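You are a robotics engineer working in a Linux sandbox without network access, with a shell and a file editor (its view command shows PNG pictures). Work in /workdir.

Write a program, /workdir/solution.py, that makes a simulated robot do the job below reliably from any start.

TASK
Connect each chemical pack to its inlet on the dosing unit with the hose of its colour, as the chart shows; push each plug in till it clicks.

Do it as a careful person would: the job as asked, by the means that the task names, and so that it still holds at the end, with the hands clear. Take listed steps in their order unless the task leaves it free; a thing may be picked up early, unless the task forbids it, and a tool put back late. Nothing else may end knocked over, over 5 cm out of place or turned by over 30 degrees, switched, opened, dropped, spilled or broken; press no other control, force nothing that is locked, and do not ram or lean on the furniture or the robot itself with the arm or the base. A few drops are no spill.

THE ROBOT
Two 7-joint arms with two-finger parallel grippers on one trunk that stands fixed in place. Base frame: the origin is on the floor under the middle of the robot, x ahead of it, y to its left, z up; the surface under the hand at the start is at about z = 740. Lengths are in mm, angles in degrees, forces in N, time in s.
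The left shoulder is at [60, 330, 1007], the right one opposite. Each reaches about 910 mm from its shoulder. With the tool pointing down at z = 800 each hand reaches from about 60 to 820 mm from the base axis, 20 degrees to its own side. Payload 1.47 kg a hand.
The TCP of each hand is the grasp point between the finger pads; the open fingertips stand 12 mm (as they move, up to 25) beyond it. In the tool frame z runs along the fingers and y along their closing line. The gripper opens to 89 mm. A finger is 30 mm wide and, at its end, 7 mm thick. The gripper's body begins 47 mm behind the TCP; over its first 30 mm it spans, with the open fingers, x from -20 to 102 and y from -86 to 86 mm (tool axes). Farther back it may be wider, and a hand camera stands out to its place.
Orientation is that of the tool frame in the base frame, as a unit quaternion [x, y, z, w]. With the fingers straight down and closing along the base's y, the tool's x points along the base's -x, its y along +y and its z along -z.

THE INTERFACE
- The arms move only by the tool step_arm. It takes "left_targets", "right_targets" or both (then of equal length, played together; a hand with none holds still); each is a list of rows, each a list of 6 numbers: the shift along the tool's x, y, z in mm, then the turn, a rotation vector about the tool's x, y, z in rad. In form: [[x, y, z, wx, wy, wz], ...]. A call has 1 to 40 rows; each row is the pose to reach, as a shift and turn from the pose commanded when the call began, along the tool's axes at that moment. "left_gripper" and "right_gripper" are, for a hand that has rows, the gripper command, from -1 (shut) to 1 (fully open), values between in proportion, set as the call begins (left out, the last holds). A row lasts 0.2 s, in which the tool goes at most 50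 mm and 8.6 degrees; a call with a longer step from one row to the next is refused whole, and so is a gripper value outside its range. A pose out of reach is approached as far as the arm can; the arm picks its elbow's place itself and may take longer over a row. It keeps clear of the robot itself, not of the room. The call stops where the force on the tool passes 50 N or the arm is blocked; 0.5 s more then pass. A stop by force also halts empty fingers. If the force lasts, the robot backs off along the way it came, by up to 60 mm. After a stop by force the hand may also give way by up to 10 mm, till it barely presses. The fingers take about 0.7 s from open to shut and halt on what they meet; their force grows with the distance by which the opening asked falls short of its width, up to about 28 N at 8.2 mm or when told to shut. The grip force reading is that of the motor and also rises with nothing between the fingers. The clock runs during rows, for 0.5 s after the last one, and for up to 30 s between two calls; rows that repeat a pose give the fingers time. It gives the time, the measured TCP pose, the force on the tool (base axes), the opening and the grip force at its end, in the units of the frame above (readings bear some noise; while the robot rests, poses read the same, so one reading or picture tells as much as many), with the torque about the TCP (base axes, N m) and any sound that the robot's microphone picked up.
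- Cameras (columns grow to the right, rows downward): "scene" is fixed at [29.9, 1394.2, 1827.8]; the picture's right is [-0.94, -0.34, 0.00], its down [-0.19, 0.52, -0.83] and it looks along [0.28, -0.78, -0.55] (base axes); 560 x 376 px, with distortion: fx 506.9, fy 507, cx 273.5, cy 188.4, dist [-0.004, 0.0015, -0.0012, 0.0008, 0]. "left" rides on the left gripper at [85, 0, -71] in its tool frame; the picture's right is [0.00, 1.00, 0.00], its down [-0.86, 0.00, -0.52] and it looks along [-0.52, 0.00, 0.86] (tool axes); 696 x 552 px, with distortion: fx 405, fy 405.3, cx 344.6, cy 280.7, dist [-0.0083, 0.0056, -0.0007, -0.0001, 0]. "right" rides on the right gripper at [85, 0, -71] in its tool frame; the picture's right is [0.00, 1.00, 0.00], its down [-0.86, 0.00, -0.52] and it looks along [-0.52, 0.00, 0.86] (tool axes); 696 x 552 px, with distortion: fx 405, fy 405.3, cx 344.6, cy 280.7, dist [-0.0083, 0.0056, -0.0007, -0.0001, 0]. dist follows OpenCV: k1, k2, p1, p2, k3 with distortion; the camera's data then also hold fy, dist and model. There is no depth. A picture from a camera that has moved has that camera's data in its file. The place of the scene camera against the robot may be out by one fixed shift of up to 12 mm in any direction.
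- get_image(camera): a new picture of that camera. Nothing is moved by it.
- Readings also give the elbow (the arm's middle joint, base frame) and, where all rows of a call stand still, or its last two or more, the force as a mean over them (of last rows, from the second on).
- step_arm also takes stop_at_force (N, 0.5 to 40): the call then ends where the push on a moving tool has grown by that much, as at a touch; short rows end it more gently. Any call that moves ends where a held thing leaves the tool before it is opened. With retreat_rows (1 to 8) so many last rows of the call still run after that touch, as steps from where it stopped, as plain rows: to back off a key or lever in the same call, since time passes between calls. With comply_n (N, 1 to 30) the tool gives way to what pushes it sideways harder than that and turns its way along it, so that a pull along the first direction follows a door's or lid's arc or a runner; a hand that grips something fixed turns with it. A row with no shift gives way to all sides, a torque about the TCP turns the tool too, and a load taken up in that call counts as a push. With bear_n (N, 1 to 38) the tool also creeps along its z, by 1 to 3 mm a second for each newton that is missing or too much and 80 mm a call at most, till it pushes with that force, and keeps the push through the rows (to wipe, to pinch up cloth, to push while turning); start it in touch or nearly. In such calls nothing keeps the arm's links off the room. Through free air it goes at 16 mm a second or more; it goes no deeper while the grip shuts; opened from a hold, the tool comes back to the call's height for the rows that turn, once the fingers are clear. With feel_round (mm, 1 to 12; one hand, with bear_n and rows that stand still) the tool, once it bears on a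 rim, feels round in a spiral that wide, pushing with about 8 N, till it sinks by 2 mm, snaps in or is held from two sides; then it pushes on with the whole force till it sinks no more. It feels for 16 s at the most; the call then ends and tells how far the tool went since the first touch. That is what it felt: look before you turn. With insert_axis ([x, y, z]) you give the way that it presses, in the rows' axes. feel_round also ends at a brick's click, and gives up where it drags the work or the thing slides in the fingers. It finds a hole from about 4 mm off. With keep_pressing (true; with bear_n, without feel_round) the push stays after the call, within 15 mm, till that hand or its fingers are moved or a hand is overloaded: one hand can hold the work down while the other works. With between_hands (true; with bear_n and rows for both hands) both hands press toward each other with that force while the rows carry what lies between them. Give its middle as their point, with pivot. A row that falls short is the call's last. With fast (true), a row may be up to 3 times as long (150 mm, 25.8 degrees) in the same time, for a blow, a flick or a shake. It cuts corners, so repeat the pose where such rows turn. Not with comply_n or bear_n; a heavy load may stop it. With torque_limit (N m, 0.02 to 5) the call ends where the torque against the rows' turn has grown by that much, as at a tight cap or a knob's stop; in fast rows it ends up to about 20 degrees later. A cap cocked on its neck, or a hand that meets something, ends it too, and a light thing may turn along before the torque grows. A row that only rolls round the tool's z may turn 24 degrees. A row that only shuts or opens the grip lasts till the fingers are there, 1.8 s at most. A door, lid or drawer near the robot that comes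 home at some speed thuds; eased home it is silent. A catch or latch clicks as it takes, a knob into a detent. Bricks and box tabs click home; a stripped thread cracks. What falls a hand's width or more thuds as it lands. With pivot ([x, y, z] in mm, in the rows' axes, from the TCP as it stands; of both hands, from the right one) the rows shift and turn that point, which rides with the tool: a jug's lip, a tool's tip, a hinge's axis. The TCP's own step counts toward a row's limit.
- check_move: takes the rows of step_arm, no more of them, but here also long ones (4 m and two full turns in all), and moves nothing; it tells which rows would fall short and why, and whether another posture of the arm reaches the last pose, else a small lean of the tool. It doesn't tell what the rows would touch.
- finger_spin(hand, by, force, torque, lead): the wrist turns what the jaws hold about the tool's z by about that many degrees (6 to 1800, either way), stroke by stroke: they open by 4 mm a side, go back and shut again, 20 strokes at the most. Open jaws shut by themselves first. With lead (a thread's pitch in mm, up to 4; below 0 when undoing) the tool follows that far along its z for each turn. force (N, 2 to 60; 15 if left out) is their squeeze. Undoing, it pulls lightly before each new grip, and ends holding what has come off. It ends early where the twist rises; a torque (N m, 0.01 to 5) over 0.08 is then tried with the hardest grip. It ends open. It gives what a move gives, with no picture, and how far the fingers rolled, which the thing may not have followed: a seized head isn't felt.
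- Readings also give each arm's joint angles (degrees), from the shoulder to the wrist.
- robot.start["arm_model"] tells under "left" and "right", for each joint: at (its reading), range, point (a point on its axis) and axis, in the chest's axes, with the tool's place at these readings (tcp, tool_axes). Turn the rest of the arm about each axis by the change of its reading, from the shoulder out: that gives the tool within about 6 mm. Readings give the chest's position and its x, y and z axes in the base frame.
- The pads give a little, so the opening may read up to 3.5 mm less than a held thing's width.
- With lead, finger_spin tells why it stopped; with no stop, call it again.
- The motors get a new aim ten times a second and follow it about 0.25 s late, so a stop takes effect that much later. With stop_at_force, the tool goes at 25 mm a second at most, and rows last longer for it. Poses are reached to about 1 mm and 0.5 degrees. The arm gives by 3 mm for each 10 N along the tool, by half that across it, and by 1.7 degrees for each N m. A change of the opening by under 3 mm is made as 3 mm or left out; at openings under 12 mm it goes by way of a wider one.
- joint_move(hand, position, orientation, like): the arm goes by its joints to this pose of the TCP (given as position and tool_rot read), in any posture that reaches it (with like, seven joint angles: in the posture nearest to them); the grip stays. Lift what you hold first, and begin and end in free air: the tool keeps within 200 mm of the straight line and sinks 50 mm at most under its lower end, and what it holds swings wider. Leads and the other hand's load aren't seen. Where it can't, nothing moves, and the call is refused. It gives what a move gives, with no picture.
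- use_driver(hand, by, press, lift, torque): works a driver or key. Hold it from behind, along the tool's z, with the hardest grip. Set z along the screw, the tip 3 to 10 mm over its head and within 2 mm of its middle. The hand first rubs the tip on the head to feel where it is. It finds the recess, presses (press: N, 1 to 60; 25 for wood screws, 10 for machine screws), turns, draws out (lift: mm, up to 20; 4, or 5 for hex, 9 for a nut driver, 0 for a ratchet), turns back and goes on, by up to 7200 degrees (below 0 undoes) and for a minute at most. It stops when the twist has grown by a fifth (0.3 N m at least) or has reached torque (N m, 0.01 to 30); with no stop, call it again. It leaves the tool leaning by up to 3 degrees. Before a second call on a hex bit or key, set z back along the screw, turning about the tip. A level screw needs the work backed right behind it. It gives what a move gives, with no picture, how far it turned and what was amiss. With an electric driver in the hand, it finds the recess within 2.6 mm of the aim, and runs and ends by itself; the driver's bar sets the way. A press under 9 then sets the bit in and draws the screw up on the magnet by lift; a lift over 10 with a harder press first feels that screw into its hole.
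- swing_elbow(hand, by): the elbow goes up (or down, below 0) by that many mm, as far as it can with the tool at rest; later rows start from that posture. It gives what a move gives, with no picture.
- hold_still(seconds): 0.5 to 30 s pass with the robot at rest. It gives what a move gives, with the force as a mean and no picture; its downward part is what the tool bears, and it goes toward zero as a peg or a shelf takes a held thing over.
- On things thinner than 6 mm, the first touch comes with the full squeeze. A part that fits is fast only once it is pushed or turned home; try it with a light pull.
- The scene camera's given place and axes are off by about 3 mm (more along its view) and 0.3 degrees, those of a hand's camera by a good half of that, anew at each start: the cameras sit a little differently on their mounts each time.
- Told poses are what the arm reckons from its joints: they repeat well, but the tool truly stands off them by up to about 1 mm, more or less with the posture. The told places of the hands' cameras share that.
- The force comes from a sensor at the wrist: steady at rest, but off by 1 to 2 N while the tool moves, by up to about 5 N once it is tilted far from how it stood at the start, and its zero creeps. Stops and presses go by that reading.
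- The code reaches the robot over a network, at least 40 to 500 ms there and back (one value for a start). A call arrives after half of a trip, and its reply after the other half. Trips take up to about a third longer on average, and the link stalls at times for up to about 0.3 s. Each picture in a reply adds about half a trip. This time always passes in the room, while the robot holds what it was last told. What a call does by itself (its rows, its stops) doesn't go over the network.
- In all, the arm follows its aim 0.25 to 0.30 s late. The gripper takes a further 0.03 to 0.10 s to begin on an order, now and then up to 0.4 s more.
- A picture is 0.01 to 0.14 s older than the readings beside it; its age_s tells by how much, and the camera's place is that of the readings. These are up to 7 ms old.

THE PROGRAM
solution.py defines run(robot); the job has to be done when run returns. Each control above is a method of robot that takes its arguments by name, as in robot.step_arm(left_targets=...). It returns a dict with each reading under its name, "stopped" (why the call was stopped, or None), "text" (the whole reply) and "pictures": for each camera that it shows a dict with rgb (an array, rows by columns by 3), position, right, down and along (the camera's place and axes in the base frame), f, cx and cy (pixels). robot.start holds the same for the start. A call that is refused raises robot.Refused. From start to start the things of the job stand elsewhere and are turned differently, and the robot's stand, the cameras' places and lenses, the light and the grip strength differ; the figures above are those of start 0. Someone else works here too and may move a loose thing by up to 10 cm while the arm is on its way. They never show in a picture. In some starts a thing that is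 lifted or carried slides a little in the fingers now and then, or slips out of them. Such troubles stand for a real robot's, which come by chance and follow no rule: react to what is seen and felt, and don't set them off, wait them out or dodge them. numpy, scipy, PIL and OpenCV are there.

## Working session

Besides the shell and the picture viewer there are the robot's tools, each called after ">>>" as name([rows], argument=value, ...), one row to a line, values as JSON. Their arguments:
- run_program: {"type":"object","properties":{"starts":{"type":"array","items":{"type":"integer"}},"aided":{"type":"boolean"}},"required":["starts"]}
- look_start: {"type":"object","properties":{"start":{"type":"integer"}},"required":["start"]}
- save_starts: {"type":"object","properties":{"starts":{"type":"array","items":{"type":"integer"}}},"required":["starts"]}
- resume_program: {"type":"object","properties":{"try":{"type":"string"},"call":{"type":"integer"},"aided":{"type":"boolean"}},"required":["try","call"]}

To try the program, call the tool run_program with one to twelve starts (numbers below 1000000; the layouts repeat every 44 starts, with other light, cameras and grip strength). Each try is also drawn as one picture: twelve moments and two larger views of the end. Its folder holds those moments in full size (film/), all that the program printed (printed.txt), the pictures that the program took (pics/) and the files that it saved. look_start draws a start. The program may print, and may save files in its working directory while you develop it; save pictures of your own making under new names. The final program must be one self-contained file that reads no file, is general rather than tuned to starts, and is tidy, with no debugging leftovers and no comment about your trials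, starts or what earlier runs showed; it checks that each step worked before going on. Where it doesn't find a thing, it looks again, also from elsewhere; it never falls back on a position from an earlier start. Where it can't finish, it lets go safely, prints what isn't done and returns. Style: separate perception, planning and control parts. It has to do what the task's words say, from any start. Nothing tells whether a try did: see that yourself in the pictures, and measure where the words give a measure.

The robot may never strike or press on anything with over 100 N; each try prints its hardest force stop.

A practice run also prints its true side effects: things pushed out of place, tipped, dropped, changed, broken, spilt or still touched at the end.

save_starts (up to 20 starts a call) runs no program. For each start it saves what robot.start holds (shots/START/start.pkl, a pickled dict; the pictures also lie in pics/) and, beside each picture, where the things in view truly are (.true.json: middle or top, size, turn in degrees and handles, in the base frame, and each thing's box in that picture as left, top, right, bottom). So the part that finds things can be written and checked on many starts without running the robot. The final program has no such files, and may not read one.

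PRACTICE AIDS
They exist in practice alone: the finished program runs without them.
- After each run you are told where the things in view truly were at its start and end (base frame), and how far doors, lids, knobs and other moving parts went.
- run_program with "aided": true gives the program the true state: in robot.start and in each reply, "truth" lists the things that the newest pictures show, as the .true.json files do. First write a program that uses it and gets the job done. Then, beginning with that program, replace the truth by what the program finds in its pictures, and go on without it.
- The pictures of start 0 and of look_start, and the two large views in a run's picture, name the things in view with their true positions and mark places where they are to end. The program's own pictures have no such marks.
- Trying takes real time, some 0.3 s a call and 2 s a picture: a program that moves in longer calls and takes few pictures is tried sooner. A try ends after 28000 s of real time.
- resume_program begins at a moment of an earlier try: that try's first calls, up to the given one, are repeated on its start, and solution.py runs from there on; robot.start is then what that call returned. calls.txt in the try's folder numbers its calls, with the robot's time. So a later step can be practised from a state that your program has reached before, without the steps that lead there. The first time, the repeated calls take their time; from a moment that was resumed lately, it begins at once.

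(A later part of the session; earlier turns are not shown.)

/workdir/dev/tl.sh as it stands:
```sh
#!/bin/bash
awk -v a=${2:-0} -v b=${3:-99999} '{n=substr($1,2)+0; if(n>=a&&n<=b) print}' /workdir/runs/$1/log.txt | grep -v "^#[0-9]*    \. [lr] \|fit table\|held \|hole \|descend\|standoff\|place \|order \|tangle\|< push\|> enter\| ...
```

>>> run_program(starts=[92,99,102,104,106,93,95,108])

```text
start 92: the program ran to its end; ended at 988 s after 476 calls; force stops 0; side effects: none; picture: runs/026_start92/film.png
truly, at the start (base frame, mm): red hose middle [463.0, -123.0, 745.0]; red hose plug middle [403.0, 162.0, 749.0], turned -169.0 degrees; red hose plug middle [473.0, -410.0, 749.0], turned -6.0 degrees; blue hose middle [388.0, 154.0, 744.0]; blue hose plug middle [395.0, 447.0, 749.0], turned 172.0 degrees; blue hose plug middle [385.0, -139.0, 749.0], turned 20.0 degrees; green hose middle [549.0, -87.0, 744.0]; green hose plug middle [518.0, 204.0, 749.0], turned 176.0 degrees; green hose plug middle [582.0, -379.0, 749.0], turned 19.0 degrees; yellow hose middle [446.0, -26.0, 744.0]; yellow hose plug middle [468.0, 265.0, 749.0], turned 142.0 degrees; yellow hose plug middle [430.0, -318.0, 749.0], turned 126.0 degrees; sanitiser pack middle [685.0, -195.0, 825.0], turned -90.0 degrees
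truly, at the end (base frame, mm): red hose middle [455.0, 99.0, 768.0]; red hose plug middle [600.0, 215.0, 790.0], turned -91.0 degrees; red hose plug middle [599.0, -20.0, 790.0], turned -91.0 degrees; blue hose middle [457.0, -191.0, 763.0]; blue hose plug middle [599.0, -80.0, 790.0], turned -53.0 degrees; blue hose plug middle [600.0, -305.0, 790.0], turned 105.0 degrees; green hose middle [465.0, -51.0, 762.0]; green hose plug middle [599.0, 100.0, 790.0], turned -28.0 degrees; green hose plug middle [600.0, -195.0, 790.0], turned -156.0 degrees; yellow hose middle [464.0, 171.0, 764.0]; yellow hose plug middle [600.0, 325.0, 790.0], turned 63.0 degrees; yellow hose plug middle [599.0, 40.0, 790.0], turned -4.0 degrees; detergent pack middle [686.0, 215.0, 825.0], turned -90.0 degrees; sanitiser pack middle [686.0, -195.0, 825.0], turned -90.0 degrees; descaler pack middle [686.0, 325.0, 825.0], turned -90.0 degrees; rinse aid pack middle [686.0, -305.0, 825.0], turned -90.0 degrees
test drop right 0.54
Trying anew: the red plug slipped from the right hand
test drop left 0.19
Trying anew: the red plug slipped from the left hand
Trying anew: the fingers shut to 1.7 mm, not on 6
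All four hoses are connected; all eight plugs clicked.
calls 476 real 1440 s

start 99: the program ran to its end; ended at 944 s after 431 calls; force stops 0; side effects: none; picture: runs/026_start99/film.png
truly, at the start (base frame, mm): red hose middle [343.0, -80.0, 745.0]; red hose plug middle [369.0, 212.0, 749.0], turned -96.0 degrees; red hose plug middle [327.0, -372.0, 749.0], turned 139.0 degrees; blue hose middle [319.0, 104.0, 744.0]; blue hose plug middle [341.0, 396.0, 749.0], turned 167.0 degrees; blue hose plug middle [299.0, -188.0, 749.0], turned 12.0 degrees; green hose middle [430.0, 45.0, 744.0]; green hose plug middle [449.0, 337.0, 749.0], turned 166.0 degrees; green hose plug middle [413.0, -247.0, 749.0], turned 9.0 degrees; yellow hose middle [356.0, 11.0, 744.0]; yellow hose plug middle [353.0, 304.0, 749.0], turned 140.0 degrees; yellow hose plug middle [358.0, -282.0, 749.0], turned 88.0 degrees; sanitiser pack middle [585.0, -195.0, 825.0], turned -90.0 degrees; detergent pack middle [585.0, 215.0, 825.0], turned -90.0 degrees
truly, at the end (base frame, mm): red hose middle [355.0, 101.0, 765.0]; red hose plug middle [500.0, 215.0, 790.0], turned -90.0 degrees; red hose plug middle [499.0, -20.0, 790.0], turned -90.0 degrees; blue hose middle [357.0, -190.0, 763.0]; blue hose plug middle [499.0, -80.0, 790.0], turned -25.0 degrees; blue hose plug middle [500.0, -305.0, 790.0], turned -140.0 degrees; green hose middle [365.0, -49.0, 762.0]; green hose plug middle [499.0, 100.0, 790.0], turned -10.0 degrees; green hose plug middle [500.0, -195.0, 790.0], turned 165.0 degrees; yellow hose middle [361.0, 177.0, 766.0]; yellow hose plug middle [500.0, 325.0, 790.0], turned -79.0 degrees; yellow hose plug middle [498.0, 40.0,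 790.0], turned 57.0 degrees; sanitiser pack middle [586.0, -195.0, 825.0], turned -90.0 degrees; detergent pack middle [586.0, 215.0, 825.0], turned -90.0 degrees; rinse aid pack middle [586.0, -305.0, 825.0], turned -90.0 degrees; descaler pack middle [586.0, 325.0, 825.0], turned -90.0 degrees
test drop left 0.16
Trying anew: the red plug slipped from the left hand
test drop right 0.68
Trying anew: the yellow plug slipped from the right hand
Trying anew: a move through the air was stopped
All four hoses are connected; all eight plugs clicked.
calls 431 real 1395 s

start 102: the program ran to its end; ended at 871 s after 414 calls; force stops 0; side effects: none; picture: runs/026_start102/film.png
truly, at the start (base frame, mm): red hose middle [344.0, -10.0, 745.0]; red hose plug middle [373.0, 281.0, 749.0], turned -100.0 degrees; red hose plug middle [338.0, -302.0, 749.0], turned 134.0 degrees; blue hose middle [285.0, -82.0, 744.0]; blue hose plug middle [283.0, 211.0, 749.0], turned 171.0 degrees; blue hose plug middle [288.0, -375.0, 749.0], turned 16.0 degrees; green hose middle [444.0, 91.0, 744.0]; green hose plug middle [424.0, 383.0, 749.0], turned 174.0 degrees; green hose plug middle [466.0, -202.0, 749.0], turned 16.0 degrees; yellow hose middle [348.0, 62.0, 744.0]; yellow hose plug middle [335.0, 355.0, 749.0], turned 159.0 degrees; yellow hose plug middle [363.0, -230.0, 749.0], turned 78.0 degrees; sanitiser pack middle [585.0, -195.0, 825.0], turned -90.0 degrees; detergent pack middle [585.0, 215.0, 825.0], turned -90.0 degrees; descaler pack middle [585.0, 325.0, 825.0], turned -90.0 degrees; rinse aid pack middle [585.0, -305.0, 825.0], turned -90.0 degrees
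truly, at the end (base frame, mm): red hose middle [357.0, 103.0, 763.0]; red hose plug middle [500.0, 215.0, 790.0], turned -92.0 degrees; red hose plug middle [499.0, -20.0, 790.0], turned 107.0 degrees; blue hose middle [357.0, -191.0, 764.0]; blue hose plug middle [499.0, -80.0, 790.0], turned -149.0 degrees; blue hose plug middle [500.0, -305.0, 790.0], turned 180.0 degrees; green hose middle [365.0, -46.0, 763.0]; green hose plug middle [499.0, 100.0, 790.0], turned -28.0 degrees; green hose plug middle [500.0, -195.0, 790.0], turned -157.0 degrees; yellow hose middle [361.0, 177.0, 769.0]; yellow hose plug middle [499.0, 40.0, 790.0], turned -81.0 degrees; sanitiser pack middle [586.0, -195.0, 825.0], turned -90.0 degrees; detergent pack middle [586.0, 215.0, 825.0], turned -90.0 degrees; descaler pack middle [586.0, 325.0, 825.0], turned -90.0 degrees; rinse aid pack middle [586.0, -305.0, 825.0], turned -90.0 degrees
test drop left 0.73
Trying anew: the yellow plug slipped from the left hand
test drop right 0.79
Trying anew: the yellow plug slipped from the right hand
All four hoses are connected; all eight plugs clicked.
calls 414 real 1230 s

start 104: the program ran to its end; ended at 872 s after 431 calls; force stops 0; side effects: none; picture: runs/026_start104/film.png
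truly, at the start (base frame, mm): red hose middle [351.0, -100.0, 744.0]; red hose plug middle [300.0, 189.0, 749.0], turned 105.0 degrees; red hose plug middle [402.0, -389.0, 749.0], turned 31.0 degrees; blue hose middle [267.0, -45.0, 744.0]; blue hose plug middle [256.0, 248.0, 749.0], turned 173.0 degrees; blue hose plug middle [279.0, -338.0, 749.0], turned 18.0 degrees; green hose middle [409.0, 108.0, 744.0]; green hose plug middle [393.0, 400.0, 749.0], turned 151.0 degrees; green hose plug middle [423.0, -185.0, 749.0], turned 39.0 degrees; yellow hose middle [442.0, -64.0, 744.0]; yellow hose plug middle [445.0, 229.0, 749.0], turned 132.0 degrees; yellow hose plug middle [440.0, -357.0, 749.0], turned 69.0 degrees; detergent pack middle [585.0, 215.0, 825.0], turned -90.0 degrees; sanitiser pack middle [585.0, -195.0, 825.0], turned -90.0 degrees; descaler pack middle [585.0, 325.0, 825.0], turned -90.0 degrees
truly, at the end (base frame, mm): red hose middle [357.0, 106.0, 763.0]; red hose plug middle [500.0, 215.0, 790.0], turned -62.0 degrees; red hose plug middle [499.0, -20.0, 790.0], turned -147.0 degrees; blue hose middle [369.0, -150.0, 767.0]; blue hose plug middle [499.0, -80.0, 790.0], turned 40.0 degrees; blue hose plug middle [500.0, -304.0, 790.0], turned 28.0 degrees; green hose middle [369.0, -69.0, 764.0]; green hose plug middle [499.0, 100.0, 790.0], turned -109.0 degrees; green hose plug middle [500.0, -195.0, 790.0], turned -170.0 degrees; yellow hose middle [363.0, 185.0, 764.0]; yellow hose plug middle [499.0, 325.0, 790.0], turned 90.0 degrees; yellow hose plug middle [499.0, 40.0, 790.0], turned 90.0 degrees; sanitiser pack middle [586.0, -195.0, 825.0], turned -90.0 degrees; detergent pack middle [586.0, 215.0, 825.0], turned -90.0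 degrees; rinse aid pack middle [586.0, -305.0, 825.0], turned -90.0 degrees; descaler pack middle [586.0, 325.0, 825.0], turned -90.0 degrees
test drop right 0.82
Trying anew: the blue plug slipped from the right hand
test drop right 0.24
Trying anew: the yellow plug slipped from the right hand
Trying anew: the yellow hose cannot be pinched there
All four hoses are connected; all eight plugs clicked.
calls 431 real 1336 s

start 106: the program ran to its end; ended at 929 s after 402 calls; force stops 0; side effects: none; picture: runs/026_start106/film.png
truly, at the start (base frame, mm): red hose middle [391.0, -178.0, 745.0]; red hose plug middle [354.0, 113.0, 749.0], turned -170.0 degrees; red hose plug middle [423.0, -469.0, 749.0], turned 5.0 degrees; blue hose middle [377.0, 79.0, 745.0]; blue hose plug middle [436.0, 366.0, 749.0], turned 38.0 degrees; blue hose plug middle [301.0, -203.0, 749.0], turned 150.0 degrees; green hose middle [488.0, -21.0, 745.0]; green hose plug middle [433.0, 264.0, 749.0], turned -68.0 degrees; green hose plug middle [484.0, -311.0, 749.0], turned 2.0 degrees; yellow hose middle [481.0, 109.0, 744.0]; yellow hose plug middle [541.0, 394.0, 749.0], turned 175.0 degrees; yellow hose plug middle [418.0, -176.0, 749.0], turned 141.0 degrees; detergent pack middle [635.0, 165.0, 825.0], turned -90.0 degrees; sanitiser pack middle [635.0, -245.0, 825.0], turned -90.0 degrees; descaler pack middle [635.0, 275.0, 825.0], turned -90.0 degrees
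truly, at the end (base frame, mm): red hose middle [408.0, 51.0, 765.0]; red hose plug middle [550.0, 165.0, 790.0], turned 91.0 degrees; red hose plug middle [549.0, -70.0, 790.0], turned 89.0 degrees; blue hose middle [407.0, -241.0, 762.0]; blue hose plug middle [549.0, -130.0, 790.0], turned 23.0 degrees; blue hose plug middle [550.0, -355.0, 790.0], turned -172.0 degrees; green hose middle [414.0, -95.0, 768.0]; green hose plug middle [549.0, 50.0, 790.0], turned 127.0 degrees; green hose plug middle [550.0, -244.0, 790.0], turned -172.0 degrees; yellow hose middle [412.0, 133.0, 765.0]; yellow hose plug middle [550.0, 275.0, 790.0], turned 13.0 degrees; yellow hose plug middle [549.0, -10.0, 790.0], turned -99.0 degrees; detergent pack middle [636.0, 165.0, 825.0], turned -90.0 degrees; sanitiser pack middle [636.0, -245.0, 825.0], turned -90.0 degrees; descaler pack middle [636.0, 275.0, 825.0], turned -90.0 degrees; rinse aid pack middle [636.0, -355.0, 825.0], turned -90.0 degrees
test drop right 0.47
Trying anew: the green plug slipped from the right hand
test drop left 0.18
Trying anew: the green plug slipped from the left hand
All four hoses are connected; all eight plugs clicked.
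calls 402 real 1261 s

start 93: the program ran to its end; ended at 1044 s after 456 calls; force stops 0; side effects: none; picture: runs/026_start93/film.png
truly, at the start (base frame, mm): red hose middle [368.0, -62.0, 746.0]; red hose plug middle [412.0, 224.0, 749.0], turned 166.0 degrees; red hose plug middle [366.0, -354.0, 749.0], turned -2.0 degrees; blue hose middle [273.0, 45.0, 744.0]; blue hose plug middle [256.0, 338.0, 749.0], turned 155.0 degrees; blue hose plug middle [292.0, -247.0, 749.0], turned 41.0 degrees; green hose middle [430.0, 82.0, 744.0]; green hose plug middle [440.0, 375.0, 749.0], turned 121.0 degrees; green hose plug middle [420.0, -211.0, 749.0], turned 62.0 degrees; yellow hose middle [326.0, 32.0, 744.0]; yellow hose plug middle [375.0, 307.0, 749.0], turned 4.0 degrees; yellow hose plug middle [175.0, -192.0, 696.0], turned 134.0 degrees; detergent pack middle [585.0, 215.0, 825.0], turned -90.0 degrees; sanitiser pack middle [585.0, -195.0, 825.0], turned -90.0 degrees; descaler pack middle [585.0, 325.0, 825.0], turned -90.0 degrees; rinse aid pack middle [585.0, -305.0, 825.0], turned -90.0 degrees
truly, at the end (base frame, mm): red hose middle [357.0, 101.0, 764.0]; red hose plug middle [500.0, 215.0, 790.0], turned 90.0 degrees; red hose plug middle [499.0, -20.0, 790.0], turned 91.0 degrees; blue hose middle [357.0, -191.0, 764.0]; blue hose plug middle [499.0, -80.0, 790.0], turned -63.0 degrees; blue hose plug middle [500.0, -305.0, 790.0], turned -117.0 degrees; green hose middle [366.0, -48.0, 762.0]; green hose plug middle [499.0, 100.0, 790.0], turned -81.0 degrees; green hose plug middle [500.0, -195.0, 790.0], turned 133.0 degrees; yellow hose middle [360.0, 184.0, 771.0]; yellow hose plug middle [499.0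, 40.0, 790.0], turned -89.0 degrees; sanitiser pack middle [586.0, -195.0, 825.0], turned -90.0 degrees; detergent pack middle [586.0, 215.0, 825.0], turned -90.0 degrees; rinse aid pack middle [586.0, -305.0, 825.0], turned -90.0 degrees; descaler pack middle [586.0, 325.0, 825.0], turned -90.0 degrees
test drop right 0.94
Trying anew: the blue plug slipped from the right hand
test drop left 0.94
Trying anew: the red plug slipped from the left hand
Trying anew: the fingers came down on something
All four hoses are connected; all eight plugs clicked.
calls 456 real 1652 s

start 95: the program ran to its end; ended at 842 s after 378 calls; force stops 0; side effects: none; picture: runs/026_start95/film.png
truly, at the start (base frame, mm): red hose middle [434.0, -179.0, 744.0]; red hose plug middle [380.0, 109.0, 749.0], turned 14.0 degrees; red hose plug middle [489.0, -466.0, 749.0], turned 59.0 degrees; blue hose middle [363.0, 66.0, 744.0]; blue hose plug middle [372.0, 359.0, 749.0], turned 170.0 degrees; blue hose plug middle [356.0, -227.0, 749.0], turned 14.0 degrees; green hose middle [496.0, 19.0, 744.0]; green hose plug middle [473.0, 311.0, 749.0], turned 175.0 degrees; green hose plug middle [521.0, -273.0, 749.0], turned 16.0 degrees; yellow hose middle [418.0, -120.0, 746.0]; yellow hose plug middle [449.0, 170.0, 749.0], turned 172.0 degrees; yellow hose plug middle [372.0, -409.0, 749.0], turned 129.0 degrees; detergent pack middle [635.0, 165.0, 825.0], turned -90.0 degrees
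truly, at the end (base frame, mm): red hose middle [407.0, 51.0, 762.0]; red hose plug middle [550.0, 165.0, 790.0], turned -156.0 degrees; red hose plug middle [549.0, -70.0, 790.0], turned -125.0 degrees; blue hose middle [407.0, -237.0, 765.0]; blue hose plug middle [549.0, -130.0, 790.0], turned -142.0 degrees; blue hose plug middle [550.0, -354.0, 790.0], turned -91.0 degrees; green hose middle [415.0, -94.0, 763.0]; green hose plug middle [549.0, 50.0, 790.0], turned -40.0 degrees; green hose plug middle [550.0, -245.0, 790.0], turned -40.0 degrees; yellow hose middle [411.0, 129.0, 767.0]; yellow hose plug middle [550.0, 275.0, 790.0], turned 104.0 degrees; yellow hose plug middle [549.0, -10.0, 790.0], turned -56.0 degrees; sanitiser pack middle [636.0, -245.0, 825.0], turned -90.0 degrees; detergent pack middle [636.0, 165.0, 825.0], turned -90.0 degrees; rinse aid pack middle [636.0, -355.0, 825.0], turned -90.0 degrees; descaler pack middle [636.0, 275.0, 825.0], turned -90.0 degrees
test drop left 0.98
Trying anew: the blue plug slipped from the left hand
test drop left 0.10
Trying anew: the red plug slipped from the left hand
All four hoses are connected; all eight plugs clicked.
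calls 378 real 1125 s

start 108: the program ran to its end; ended at 1203 s after 609 calls; force stops 0; side effects: none; picture: runs/026_start108/film.png
truly, at the start (base frame, mm): red hose middle [451.0, 93.0, 745.0]; red hose plug middle [425.0, 384.0, 749.0], turned 152.0 degrees; red hose plug middle [463.0, -198.0, 749.0], turned 1.0 degrees; blue hose middle [290.0, 92.0, 744.0]; blue hose plug middle [284.0, 385.0, 749.0], turned 172.0 degrees; blue hose plug middle [298.0, -201.0, 749.0], turned 17.0 degrees; green hose middle [389.0, -33.0, 746.0]; green hose plug middle [333.0, 254.0, 749.0], turned 47.0 degrees; green hose plug middle [428.0, -323.0, 749.0], turned 155.0 degrees; yellow hose middle [420.0, 58.0, 744.0]; yellow hose plug middle [480.0, 343.0, 749.0], turned 128.0 degrees; yellow hose plug middle [386.0, -229.0, 749.0], turned 164.0 degrees; sanitiser pack middle [585.0, -195.0, 825.0], turned -90.0 degrees; detergent pack middle [585.0, 215.0, 825.0], turned -90.0 degrees
truly, at the end (base frame, mm): red hose middle [362.0, 123.0, 763.0]; red hose plug middle [500.0, 216.0, 790.0], turned -34.0 degrees; red hose plug middle [499.0, -20.0, 790.0], turned -147.0 degrees; blue hose middle [357.0, -188.0, 762.0]; blue hose plug middle [499.0, -80.0, 790.0], turned -48.0 degrees; blue hose plug middle [500.0, -305.0, 790.0], turned -163.0 degrees; green hose middle [370.0, -43.0, 763.0]; green hose plug middle [499.0, 101.0, 790.0], turned -96.0 degrees; green hose plug middle [500.0, -195.0, 790.0], turned 152.0 degrees; yellow hose middle [363.0, 170.0, 766.0]; yellow hose plug middle [500.0, 325.0, 790.0], turned -62.0 degrees; yellow hose plug middle [499.0, 40.0, 790.0], turned -150.0 degrees; sanitiser pack middle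 [586.0, -195.0, 825.0], turned -90.0 degrees; detergent pack middle [586.0, 215.0, 825.0], turned -90.0 degrees; rinse aid pack middle [586.0, -305.0, 825.0], turned -90.0 degrees; descaler pack middle [586.0, 325.0, 825.0], turned -90.0 degrees
test drop right 0.11
Trying anew: the red plug slipped from the right hand
test drop left 0.09
Trying anew: the red plug slipped from the left hand
Trying anew: the fingers came down on something
Trying anew: the fingers came down on something
Trying anew: the fingers came down on something
Trying anew: the fingers came down on something
All four hoses are connected; all eight plugs clicked.
calls 609 real 1644 s
```

```bash
cd /workdir && cp -r src dev/src_v10 && dev/tl.sh 026_start108 | cut -c1-170 | tail -62; grep -c "> lay_out" runs/026*/log.txt; grep -h "HEARD" runs/026*/log.txt | awk '{print $3}' | sort | uniq -c
```

```text
#138  ((plug red left P(431 501 770|91 26 0) c0 b0), (plug red right P(307 -36 770|-114 26 0) c0 b0))
#155 > connect ()
#156 DROP right 0.11 P(311 -25 891|-114 25 0)
#157 HEARD thud
#158 TROUBLE a move through the air was stopped
#158 TROUBLE the red plug slipped from the right hand
#158 TROUBLE the red plug slipped from the right hand
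#161 > bring_back ()
#161 > lay_out (Hold(left red-pack@[510 215 789.5]:empty P(-1 0 25|-0 -25 0)))
#175 (g:359,189/90 y:419,84/68 r:343,-98/-89 r:354,480/86 y:340,-490/-90 g:358,-391/-82)
#175  ((shift red left P(353 480 767|85 -0 0) c0 b0))
#193 (g:360,189/90 y:419,84/68 r:343,-95/-88 y:339,-490/-90 r:352,484/89 g:358,-391/-83)
#193  ((shift red left P(355 483 769|88 0 10) c1 b0))
#211 (g:360,189/91 y:419,84/68 r:343,-93/-88 y:340,-490/-90 g:358,-391/-83 r:348,486/90)
#211  ((shift red left P(344 485 769|89 0 -10) c1 b0))
#229 (g:360,189/90 y:419,84/69 r:342,-94/-89 r:355,485/88 g:358,-392/-83 y:339,-490/-90)
#229  ((drag red left P(352 434 765|89 -0 0) c13 b51))
#231 < inspect_hose (drag red left P(353 414 765|89 -0 0) c14 b71)
#245 (g:360,189/90 y:419,84/68 r:343,-94/-87 g:358,-392/-83 y:339,-490/-90 r:325,485/91)
#245  ((shift red left P(324 484 767|91 0 0) c0 b0))
#263 (g:360,189/90 y:419,84/68 r:342,-93/-89 y:339,-490/-90 r:353,485/89 g:358,-391/-83)
#263  ((drag red left P(351 407 765|87 -0 0) c14 b79))
#265 < inspect_hose (drag red left P(354 437 767|90 -0 7) c15 b49)
#279 (g:360,189/90 y:419,84/68 r:345,-69/-88 y:339,-490/-90 g:358,-391/-83 r:340,509/91)
#279  ((plug red left P(339 495 770|91 26 0) c0 b0), (plug red right P(344 -56 770|-87 26 0) c0 b0))
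#295 > connect ()
#296 DROP left 0.09 P(339 493 795|90 25 0)
#298 TROUBLE a move through the air was stopped
#298 TROUBLE the red plug slipped from the left hand
#298 TROUBLE the red plug slipped from the left hand
#301 > bring_back ()
#301 > retrace ({right:(P(343 -54 802|-88 29 0), P(343 -45 890|-88 29 0), P(332 -45 902|-78 28 0), P(321 -45 914|-70 27 0), P(310 -45 927|-63 26 0), P
#312 (g:360,189/90 y:419,84/68 r:342,-66/-89 g:358,-392/-83 r:301,510/102 y:339,-490/-90)
#312  ((shift red right P(338 -66 768|-89 0 10) c1 b0))
#330 (g:360,189/91 y:419,84/68 r:319,-30/-83 y:339,-490/-90 r:305,551/98 g:358,-392/-83)
#330  ((plug red left P(306 538 770|97 26 0) c0 b0), (plug red right P(317 -17 770|-82 26 0) c0 b0))
#346 > connect ()
#390 (g:360,189/90 y:419,84/69 g:358,-392/-83 y:339,-490/-90)
#390  ((shift green right P(357 -391 772|-83 -0 0) c1 b0))
#408 (g:361,155/85 y:419,84/69 g:385,-423/-80 y:339,-490/-90)
#408  ((plug green left P(360 142 770|85 25 0) c0 b0), (plug green right P(382 -410 770|-80 26 -0) c0 b0))
#425 > connect ()
#471 (y:419,82/69 y:339,-490/-90)
#471  ((plug yellow left P(414 70 770|69 25 0) c0 b0), (plug yellow right P(339 -477 770|-90 26 0) c0 b0))
#479 TROUBLE the fingers came down on something
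#485 (y:418,82/69 y:340,-491/-90)
#485  ((plug yellow left P(414 70 770|69 25 0) c0 b0), (plug yellow right P(339 -477 770|-90 26 0) c0 b0))
#493 TROUBLE the fingers came down on something
#499 (y:419,82/68 y:339,-490/-90)
#499  ((shift yellow left P(418 82 767|67 -0 0) c0 b0))
#506 TROUBLE the fingers came down on something
#512 (y:425,79/69 y:339,-491/-90)
#512  ((shift yellow left P(421 80 769|68 -0 -10) c1 b0))
#520 TROUBLE the fingers came down on something
#526 (y:430,76/65 y:339,-492/-90)
#526  ((drag yellow left P(412 32 765|69 -0 0) c13 b47))
#529 < inspect_hose (drag yellow left P(402 5 765|71 -0 0) c14 b76)
#542 (y:383,148/71 y:354,-424/-83)
#542  ((plug yellow left P(378 135 770|70 26 0) c0 b0), (plug yellow right P(352 -411 770|-82 26 0) c0 b0))
#559 > connect ()
#595 > check_all ()
#609 END
runs/026_start102/log.txt:2
runs/026_start104/log.txt:2
runs/026_start106/log.txt:2
runs/026_start108/log.txt:1
runs/026_start92/log.txt:2
runs/026_start93/log.txt:2
runs/026_start95/log.txt:1
runs/026_start99/log.txt:2
     15 thud
```

```bash
cd /workdir && awk '{n=substr($1,2)+0; if(n>=175&&n<=193) print}' runs/026_start108/log.txt | cut -c1-190; sed -n '/^def is_astray/,/^class Planner/p' src/c_planning.py
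```

```text
#175 < look_over Scene(g:359,189/90 y:419,84/68 r:343,-98/-89 r:354,480/86 y:340,-490/-90 g:358,-391/-82)
#175 tangle g/y@-341
#175    . place red pack shift 8.00 (P(350.6 529.2 749.0|85.8 0.0 0.0), 7.61, 28.00, False)
#175    . place red inlet shift 9.76 (P(312.8 -154.2 749.0|-103.6 0.0 0.0), 7.58, 28.00, False)
#175    . place green inlet shift 9.09 (P(391.7 188.7 749.0|89.7 0.0 0.0), 6.56, 28.00, False)
#175    . place green pack shift 9.74 (P(393.5 -391.2 749.0|-82.2 0.0 0.0), 6.65, 28.00, False)
#175    . place red pack shift 8.00 (P(350.6 529.2 749.0|85.8 0.0 0.0), 7.61, 28.00, False)
#175 < next_grasps (Grasp(shift red left P(353.6 480.1 767.5|85.8 -0.0 0.0) c0.0 b0))
#176    . l 15 P(325.3 505.5 868.3|85.8 -12.1 0.1) F [-0.2 0.3 -0.6] o22.8 J 33 -42 -70 147 -33 63 -104 t414/554  
#178    . l 3 P(367.8 478.5 828.4|85.9 0.1 10.2) F [-0.4 0.9 -0.1] o22.8 J 56 -20 -80 144 -30 54 -94 t415/556  
#179 fit table (177, 179) Plug(red P(353.9 479.4 749.2|85.3 -0.5 4.0) q0.89) delta P(-0.3 0.1 0.2|-0.2 -0.3 4.0)
#179 < inspect_plug Grasp(shift red left P(357.4 479.2 768.9|85.2 -0.1 10.0) c1.1 b0)
#179    . place red pack shift 15.09 (P(350.6 529.2 749.0|85.8 0.0 0.0), 7.74, 28.00, False)
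#180    . l 1 P(368.2 478.1 828.4|85.3 -0.0 10.0) F [-0.3 0.3 -0.5] o22.8 J 56 -20 -79 144 -31 54 -94 t417/557  
#181    . l 11 P(358.7 479.4 776.4|85.4 0.0 10.0) F [-0.2 0.4 -0.3] o22.8 J 75 -18 -102 147 -34 43 -93 t420/559  
#182    . l 6 P(357.5 478.7 769.0|85.3 -0.0 10.0) F [-0.7 0.4 -0.4] o22.8 J 78 -19 -105 148 -36 42 -92 t422/559  
#182 < descend 0.00
#183    . l 3 P(357.5 478.7 769.1|84.8 -0.0 10.0) F [-0.5 0.4 -0.3] o18.4 J 78 -19 -105 148 -36 42 -92 t423/560  
#184    . l 5 P(351.0 529.2 789.8|85.7 -0.2 -0.0) F [-0.2 -0.2 -0.3] o18.4 J 51 -21 -90 151 -38 35 -101 t428/568  
#185    . l 3 P(350.7 528.9 777.9|85.7 -0.2 -0.0) F [-0.3 0.0 -0.4] o18.4 J 57 -20 -97 151 -38 33 -101 t429/570  
#186    . l 6 P(350.5 528.9 770.4|85.7 -0.2 -0.0) F [-0.2 0.0 -0.5] o18.4 J 61 -20 -101 151 -40 31 -100 t431/572  
#186 < descend 0.00
#187    . l 3 P(350.2 529.8 770.3|85.7 -0.2 -0.0) F [-0.4 0.2 -0.3] o28.1 J 61 -20 -102 151 -40 31 -100 t432/574  
#188    . l 6 P(350.9 529.0 829.6|85.7 -0.1 -0.1) F [-0.5 0.2 -0.6] o28.1 J 37 -26 -74 150 -36 44 -102 t434/574  
#189    . l 6 P(350.8 528.5 1029.9|85.7 -0.1 -0.1) F [-0.5 0.4 -0.5] o28.1 J 27 -40 -46 129 -28 82 -102 t436/575  
#189 > unwind (left)
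#190    . l 0 P(349.7 230.6 1120.0|-0.0 -0.0 -0.2) F [-0.5 0.5 -0.2] o28.1 J 69 -41 -31 120 -20 96 -138 t439/577  
#191    . l 3 P(380.1 239.9 1069.6|8.1 -14.8 0.2) F [0.0 0.5 -0.5] o88.8 J 71 -27 -46 115 -10 96 -142 t440/577  
#191    . r 3 P(381.0 -219.3 1069.5|-7.7 -15.1 0.1) F [0.4 -0.1 0.4] o88.8 J 65 -22 -42 114 -6 95 -145 t440/577  
#193 < look_over Scene(g:360,189/90 y:419,84/68 r:343,-95/-88 y:339,-490/-90 r:352,484/89 g:358,-391/-83)
#193 tangle g/y@-341
#193    . place red pack shift 15.09 (P(350.6 529.2 749.0|88.9 0.0 0.0), 7.04, 28.00, False)
#193    . place red inlet shift 9.76 (P(320.4 -23.2 749.0|-73.5 0.0 0.0), 3.03, 45.00, False)
#193    . place green inlet shift 9.73 (P(391.7 180.8 749.0|89.8 0.0 0.0), 6.35, 28.00, False)
#193    . place green pack shift 9.75 (P(393.5 -391.2 749.0|-82.8 0.0 0.0), 6.67, 28.00, False)
#193    . place red pack shift 15.09 (P(350.6 529.2 749.0|88.9 0.0 0.0), 7.04, 28.00, False)
#193 < next_grasps (Grasp(shift red left P(355.1 483.6 769.0|88.9 0.2 10.0) c1.1 b0))
def is_astray(station, end):
    """Whether an end has to be moved whatever else is done."""
    if end.plug is None or end.rest.gap(end.plug.pose)[0] > 30.0 or at_the_edge(station, end.plug):
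        return True
    tool = plugging_tool(end.plug.pose)
    return strain(station.hand_for(end.socket), tool) > 10.0 or station.clearance(tool, 2 * BARREL_R + 6.0) < 4.0


class Planner:
```

```bash
cd /workdir && sed -n '1,330p' src/b_perception.py
```

```text
# ======================================================================================
# Perception
# ======================================================================================

class Shot:
    """A picture with its camera; error is where that camera truly sits, in its told axes."""

    def __init__(self, picture, error=None):
        axes = np.column_stack([picture[key] for key in ("right", "down", "along")]).astype(float)
        self.rgb = picture["rgb"]
        told = Pose(np.asarray(picture["position"], float), axes)
        self.camera = told @ error if error else told
        self.focal = np.array([picture["f"], picture.get("fy", picture["f"])], float)
        self.middle = np.array([picture["cx"], picture["cy"]], float)
        self.dist = np.asarray(picture.get("dist", np.zeros(5)), float)

    def _distorted(self, xy):
        k1, k2, p1, p2, k3 = self.dist
        x, y = xy[..., 0], xy[..., 1]
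        r2 = x * x + y * y
        radial = 1 + r2 * (k1 + r2 * (k2 + r2 * k3))
        return np.stack([x * radial + 2 * p1 * x * y + p2 * (r2 + 2 * x * x),
                         y * radial + 2 * p2 * x * y + p1 * (r2 + 2 * y * y)], -1)

    def project(self, points):
        local = self.camera.local(points)
        xy = np.clip(local[..., :2] / np.maximum(local[..., 2:], 1e-3), -1.3, 1.3)
        return self._distorted(xy) * self.focal + self.middle

    def ray(self, pixel):
        seen = (np.asarray(pixel, float) - self.middle) / self.focal
        xy = seen
        for _ in range(3):
            xy = xy + seen - self._distorted(xy)
        return unit(self.camera.R @ np.r_[xy, 1.0])

    def pixel_size(self, point):
        return float(self.camera.local(point)[2] / self.focal[0])

    def sample(self, image, points):
        return sample(image, self.project(points))

    @cached_property
    def balanced(self):
        rgb = cv2.GaussianBlur(self.rgb.astype(np.float32), (0, 0), 0.7)
        some = rgb[::4, ::4].reshape(-1, 3)
        top = some.max(1)
        plain = some[(top > 50) & (top < 245) & (some.min(1) > 0.6 * top)]
        if len(plain) > 100:
            rgb /= np.median(plain / plain.mean(1, keepdims=True), axis=0)
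        return rgb

    @cached_property
    def whiteness(self):
        """The logarithm of the weakest channel: low on what is dark or coloured."""
        return np.log(self.balanced.min(2) + 12.0)

    @cached_property
    def colours(self):
        """For each colour, how fully each pixel shows it: 1 on it and 0 off it."""
        r, g, b = np.moveaxis(self.balanced, 2, 0)
        tint = ((r - (g + b) / 2) + 0.866j * (g - b)) / (self.balanced.max(2) + 10.0)
        fields = {}
        for name, (hue, saturation) in COLOURS.items():
            t = tint * np.exp(-1j * np.radians(hue)) / saturation
            off_hue = np.maximum(np.abs(t.imag) - 0.15 * t.real, 0.0)
            fields[name] = np.clip(t.real - 1.6 * off_hue, 0.0, 1.0).astype(np.float32)
        return fields


def sample(image, pixels):
    """Values of an image at any pixel places; NaN outside it."""
    where = [pixels[..., 1], pixels[..., 0]]
    return ndimage.map_coordinates(image, where, order=1, cval=np.nan, output=np.float32)


def find_edges(image, pixels, normals, reach):
    """Along each normal, the offset in pixels at which the image falls most, and by how much."""
    steps = np.arange(-np.ceil(reach) - 2.0, np.ceil(reach) + 2.1, 0.5)
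    profiles = sample(image, pixels[:, None] + steps[:, None] * normals[:, None])
    fall = np.nan_to_num(-ndimage.gaussian_filter1d(profiles, 1.8, axis=1, order=1, mode="nearest"))
    best = np.argmax((fall * np.exp(-0.25 * (steps / reach) ** 2))[:, 2:-2], axis=1) + 2
    before, peak, after = (fall[np.arange(len(best)), best + k] for k in (-1, 0, 1))
    between = np.clip(0.5 * (after - before) / np.maximum(2 * peak - before - after, 1e-6), -1, 1)
    return steps[best] + 0.5 * between, 6.0 * peak


def crossing(rays):
    """The point nearest to rays given as (origin, direction), and how far the worst one misses it."""
    origins, directions = (np.array(part) for part in zip(*rays))
    across = np.eye(3) - directions[:, :, None] * directions[:, None, :]
    point = np.linalg.lstsq(across.sum(0), np.einsum("nij,nj->i", across, origins), rcond=None)[0]
    return point, float(np.linalg.norm(np.einsum("nij,nj->ni", across, point - origins), axis=1).max())


def grid(xs, ys, zs):
    """Points for all combinations of the values, without the axes that have only one."""
    return np.stack(np.meshgrid(xs, ys, zs, indexing="ij"), -1).squeeze().astype(float)


# --------------------------------------------------------------------------- the cameras

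# Straight parts of the outline of a fully open finger in the tool frame: their two ends,
# and a direction that leads off the finger.
FINGER_OUTLINE = [((14.3, 47.8, 12.0), (14.3, 50.6, 12.0), (1, 0, 1)),
                  ((11.0, 44.4, 11.0), (-10.0, 44.4, 11.0), (0, -1, 0)),
                  ((-14.3, 44.4, 7.0), (-14.3, 44.4, -8.0), (0, -1, 0)),
                  ((15.0, 52.15, 9.0), (15.0, 52.15, 2.5), (0, 1, 0))]


def mount_pose(error):
    """A camera's error as a pose in its own axes, from three shifts and a roll."""
    return Pose(np.asarray(error[:3], float), turn(UP, error[3]))


def camera_error(shots, tool):
    """How a hand's camera sits off its told place, from the outline of the open fingers; or None.

    The shots look at different backgrounds; tool is the hand's pose in the first one.
    """
    shot = shots[0]
    darkness = -np.max([s.balanced.mean(2) for s in shots], axis=0)
    points, normals = [], []
    for (start, end, off), side in itertools.product(FINGER_OUTLINE, ([1, 1, 1], [1, -1, 1])):
        line = tool.apply(np.linspace(start, end, 10) * side)
        a, b, outside = shot.project([line[0], line[-1], line[0] + tool.R @ np.multiply(off, side)])
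        normal = unit([b[1] - a[1], a[0] - b[0]])
        points.append(line)
        normals.append(np.tile(normal * np.sign(normal @ (outside - a)), (len(line), 1)))
    points, normals = shot.camera.local(np.vstack(points)), np.vstack(normals)

    def pixels(error):
        return shot.project(shot.camera.apply(mount_pose(error).local(points)))

    error = np.zeros(4)
    for reach in (18.0, 6.0, 2.5):
        offsets, strength = find_edges(darkness, pixels(error), normals, reach)
        found = pixels(error) + offsets[:, None] * normals
        misses = lambda e: ((pixels(e) - found) * normals).sum(1) * (strength > 15.0)
        error = least_squares(lambda e: np.r_[misses(e), e * [0.2, 0.2, 0.1, 3.0]], error, loss="soft_l1", f_scale=0.5).x
    fits = (strength > 15.0) & (np.abs(misses(error)) < 1.0)
    return mount_pose(error) if fits.mean() > 0.7 else None


# --------------------------------------------------------------------------- the station

def pack_disc_rays(shot):
    """Rays to the packs' sockets in a picture, by colour: each is a coloured ellipse with a dark middle."""
    rays = {}
    for colour, strength in shot.colours.items():
        outlines, _ = cv2.findContours((strength > 0.5).astype(np.uint8), cv2.RETR_EXTERNAL, cv2.CHAIN_APPROX_NONE)
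        best = 0.08
        for outline in (o for o in outlines if len(o) > 30):
            middle, sizes, angle = cv2.fitEllipse(outline)
            if not 8 < min(sizes) < 200 or max(sizes) > 3.5 * min(sizes):
                continue
            to_round = turn(UP, angle)[:2, :2] / (np.array(sizes) / 2)
            misfit = np.std(np.linalg.norm((outline[:, 0] - middle) @ to_round, axis=1))
            bright = shot.balanced.max(2)
            ring = middle + 0.65 * unit([[1, 0], [0, 1], [-1, 0], [0, -1]]) @ np.linalg.inv(to_round)
            if misfit < best and sample(bright, np.array([middle]))[0] < 0.7 * sample(bright, ring).min():
                best, rays[colour] = misfit, (shot.camera.p, shot.ray(middle))
    return rays


def locate_packs(shots):
    """The sockets of those packs that are seen from two places or more."""
    sightings = [pack_disc_rays(shot) for shot in shots]
    packs = {}
    for colour in COLOURS:
        rays = [seen[colour] for seen in sightings if colour in seen]
        for some in (c for n in range(len(rays), 1, -1) for c in itertools.combinations(rays, n)):
            point, miss = crossing(some)
            spread = min(a[1] @ b[1] for a, b in itertools.combinations(some, 2))
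            if miss < 3.0 and spread < 0.99 and 25.0 < point[2] - TABLE < STATION_HEIGHT:
                packs[colour] = point
                break
    return packs


def station_frame(sockets):
    """A frame on the table under the middle of the station's front, its x leading into the sockets."""
    sockets = np.array(list(sockets))
    middle = sockets.mean(0)
    along = np.linalg.svd(sockets[:, :2] - middle[:2])[2][0]
    inward = np.array([along[1], -along[0]])
    return Pose(np.r_[middle[:2], TABLE], axis_frame(heading(inward * np.sign(inward @ middle[:2]))))


RING = np.array([[0.0, np.cos(a), np.sin(a)] for a in np.linspace(0, 2 * np.pi, 48, endpoint=False)])


def socket_contrast(shot, face, places, radius):
    """How much each place of an upright face looks like a light-rimmed hole in a darker disc."""
    def rise(inner, outer):
        low, high = (shot.sample(shot.whiteness, face.apply(places[..., None, :] + r * RING[::2])) for r in (inner, outer))
        return np.clip(np.nan_to_num(high - low), -0.1, 0.35).mean(-1)

    return rise(radius - 1.6, radius + 1.6) + 0.5 * rise(HOLE_R - 1.5, HOLE_R + 0.4)


def find_socket(shot, face, radius, search):
    """Where a socket with a disc of this radius lies on an upright face, near that frame's origin; or None."""
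    span = np.arange(-search, search + 0.1, 0.8)
    places = grid([0.0], span, span).reshape(-1, 3)
    fit = np.r_[places[np.argmax(socket_contrast(shot, face, places, radius))][1:], radius, HOLE_R]
    spokes = np.vstack([RING, RING[::2]])
    on_disc = np.arange(len(spokes)) < len(RING)

    def pixels(fit, extra=0.0):
        radii = np.where(on_disc, fit[2], fit[3]) + extra
        return shot.project(face.apply(np.r_[0.0, fit[:2]] + radii[:, None] * spokes))

    size = shot.pixel_size(face.p)
    for reach in (1.5, 0.8):
        normals = unit(pixels(fit, 1.0) - pixels(fit))
        offsets, strength = find_edges(-shot.whiteness, pixels(fit), normals, reach / size)
        found, clear = pixels(fit) + offsets[:, None] * normals, strength > np.where(on_disc, 0.12, 0.06)
        misses = lambda f: size * ((pixels(f) - found) * normals).sum(1)
        fit = least_squares(lambda f: np.r_[misses(f) * clear, f[2:] - [radius, HOLE_R]], fit, loss="cauchy", f_scale=0.2).x
    good = clear & (np.abs(misses(fit)) < 0.2 + 0.5 * size)
    if good[on_disc].mean() + 0.5 * good[~on_disc].mean() < 0.62 or abs(fit[2] - radius) > 1.2:
        return None
    return face.apply(np.r_[0.0, fit[:2]])


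def locate_inlets(shots, station, packs):
    """The inlets between the packs, at the height of the packs' sockets; right to left."""
    places = station.local(list(packs.values()))
    ys = np.arange(places[places[:, 1] < 0, 1].max() + PACK_HALF_WIDTH,
                   places[places[:, 1] > 0, 1].min() - PACK_HALF_WIDTH, 1.0)
    tried = grid([0.0], ys, places[:, 2].mean() + np.arange(-8.0, 8.1, 1.0))
    contrast = np.max([socket_contrast(shot, station, tried, INLET_DISC_R) for shot in shots], axis=0)
    inlets = []
    for _ in COLOURS:
        best = np.unravel_index(np.argmax(contrast), contrast.shape)
        contrast[np.abs(ys - ys[best[0]]) < 2.5 * INLET_DISC_R] = -1.0
        found = locate_socket(shots, Pose(station.apply(tried[best]), station.R), INLET_DISC_R)
        if found is not None:
            inlets.append(found)
    return sorted(inlets, key=lambda point: station.local(point)[1])


def locate_socket(shots, guess, radius):
    """A socket's middle from all pictures that show its disc; on the guessed face if only one does."""
    seen = [(shot.camera.p, find_socket(shot, guess, radius, 6.0)) for shot in shots]
    seen = [(eye, point) for eye, point in seen if point is not None]
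    if not seen:
        return None
    rays = [(eye, unit(point - eye)) for eye, point in seen]
    if min(a[1] @ b[1] for a in rays for b in rays) > 0.98:
        return np.mean([point for _, point in seen], axis=0)
    return crossing(rays)[0]


def upright_view(shot, image, face, ys, zs):
    """An upright face as one would read it: rows run down and columns to the right."""
    return shot.sample(image, face.apply(grid([0.0], ys[::-1], zs[::-1]))).T


def glyph(patch):
    """The one dark sign that lies wholly inside a patch, scaled to a standard height; or None."""
    if patch.size == 0 or np.isnan(patch).any():
        return None
    paper, ink = np.percentile(patch, [80, 3])
    dark = np.clip((paper - patch) / max(paper - ink, 1e-3), 0, 1).astype(np.float32)
    _, _, boxes, _ = cv2.connectedComponentsWithStats((dark > 0.5).astype(np.uint8))
    inside = [(area, x, y, w, h) for x, y, w, h, area in boxes[1:]
              if x > 0 and y > 0 and x + w < patch.shape[1] and y + h < patch.shape[0] and h > 0.3 * patch.shape[0]]
    if not inside or paper - ink < 0.25:
        return None
    _, x, y, w, h = max(inside)
    side = max(w, h)
    square = np.zeros((h, side), np.float32)
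    square[:, (side - w) // 2:(side - w) // 2 + w] = dark[y:y + h, x:x + w]
    sign = cv2.GaussianBlur(cv2.resize(square, (32, 32), interpolation=cv2.INTER_AREA), (0, 0), 1.2).ravel()
    return unit(sign - sign.mean())


def inlet_number(shots, inlet):
    """The look of the number over an inlet."""
    for shot in sorted(shots, key=lambda s: abs(inlet.local(s.camera.p)[1])):
        ys, zs = np.arange(-16.0, 16.0, 0.25), np.arange(INLET_DISC_R + 0.5, INLET_DISC_R + 32.0, 0.25)
        sign = glyph(upright_view(shot, shot.whiteness, inlet, ys, zs))
        if sign is not None:
            return sign
    return None


def chart_numbers(shot, station):
    """For each colour, the look of the number that follows its bar on the chart."""
    face = station @ Pose(np.array([CHART_BEHIND, 0.0, 0.0]), np.eye(3))
    ys, zs = np.arange(-200.0, 200.0, 0.4), np.arange(STATION_HEIGHT, 460.0, 0.4)
    paper = upright_view(shot, shot.whiteness, face, ys, zs)
    signs = {}
    for colour, strength in shot.colours.items():
        mask = (upright_view(shot, strength, face, ys, zs) > 0.5).astype(np.uint8)
        _, _, boxes, _ = cv2.connectedComponentsWithStats(mask)
        for x, y, w, h, area in boxes[1:]:
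            if area > 0.85 * w * h and 4 * h < w < 10 * h and h > 10:
                sign = glyph(paper[max(y - h, 0):y + 2 * h, x + w + h // 2:x + w + 5 * h])
                if sign is not None:
                    signs[colour] = sign
    return signs


def read_chart(chart, numbers):
    """Which inlet each colour goes to, as an index into numbers; None unless the match is clear."""
    if len(chart) < len(COLOURS) or len(numbers) < len(COLOURS) or any(n is None for n in numbers):
        return None
    likeness = np.array(list(chart.values())) @ np.array(numbers).T
    rows, columns = linear_sum_assignment(-likeness)
    if likeness[rows, columns].min() < 0.6 or (likeness.argmax(1) == columns).sum() < len(COLOURS) - 1:
        return None
    return dict(zip(chart, columns))


# --------------------------------------------------------------------------- the plugs

OCTAGON = RING[3::6] / np.cos(np.pi / 8)
BARREL = np.vstack([OCTAGON * r + [x, 0.0, 0.0] for x, r in (
    (BARREL_HALF, BARREL_R), (TAPER - BARREL_HALF, BARREL_R), (-BARREL_HALF, TAPER_R))])

# How far a plug may be from a guess: along, across and up in mm; roll, pitch and yaw in degrees.
ROUGHLY_FLAT = (6.0, 6.0, 0.3, 1.0, 1.0, 10.0)
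ON_THE_TABLE = (6.0, 6.0, 3.0, 6.0, 5.0, 10.0)
```

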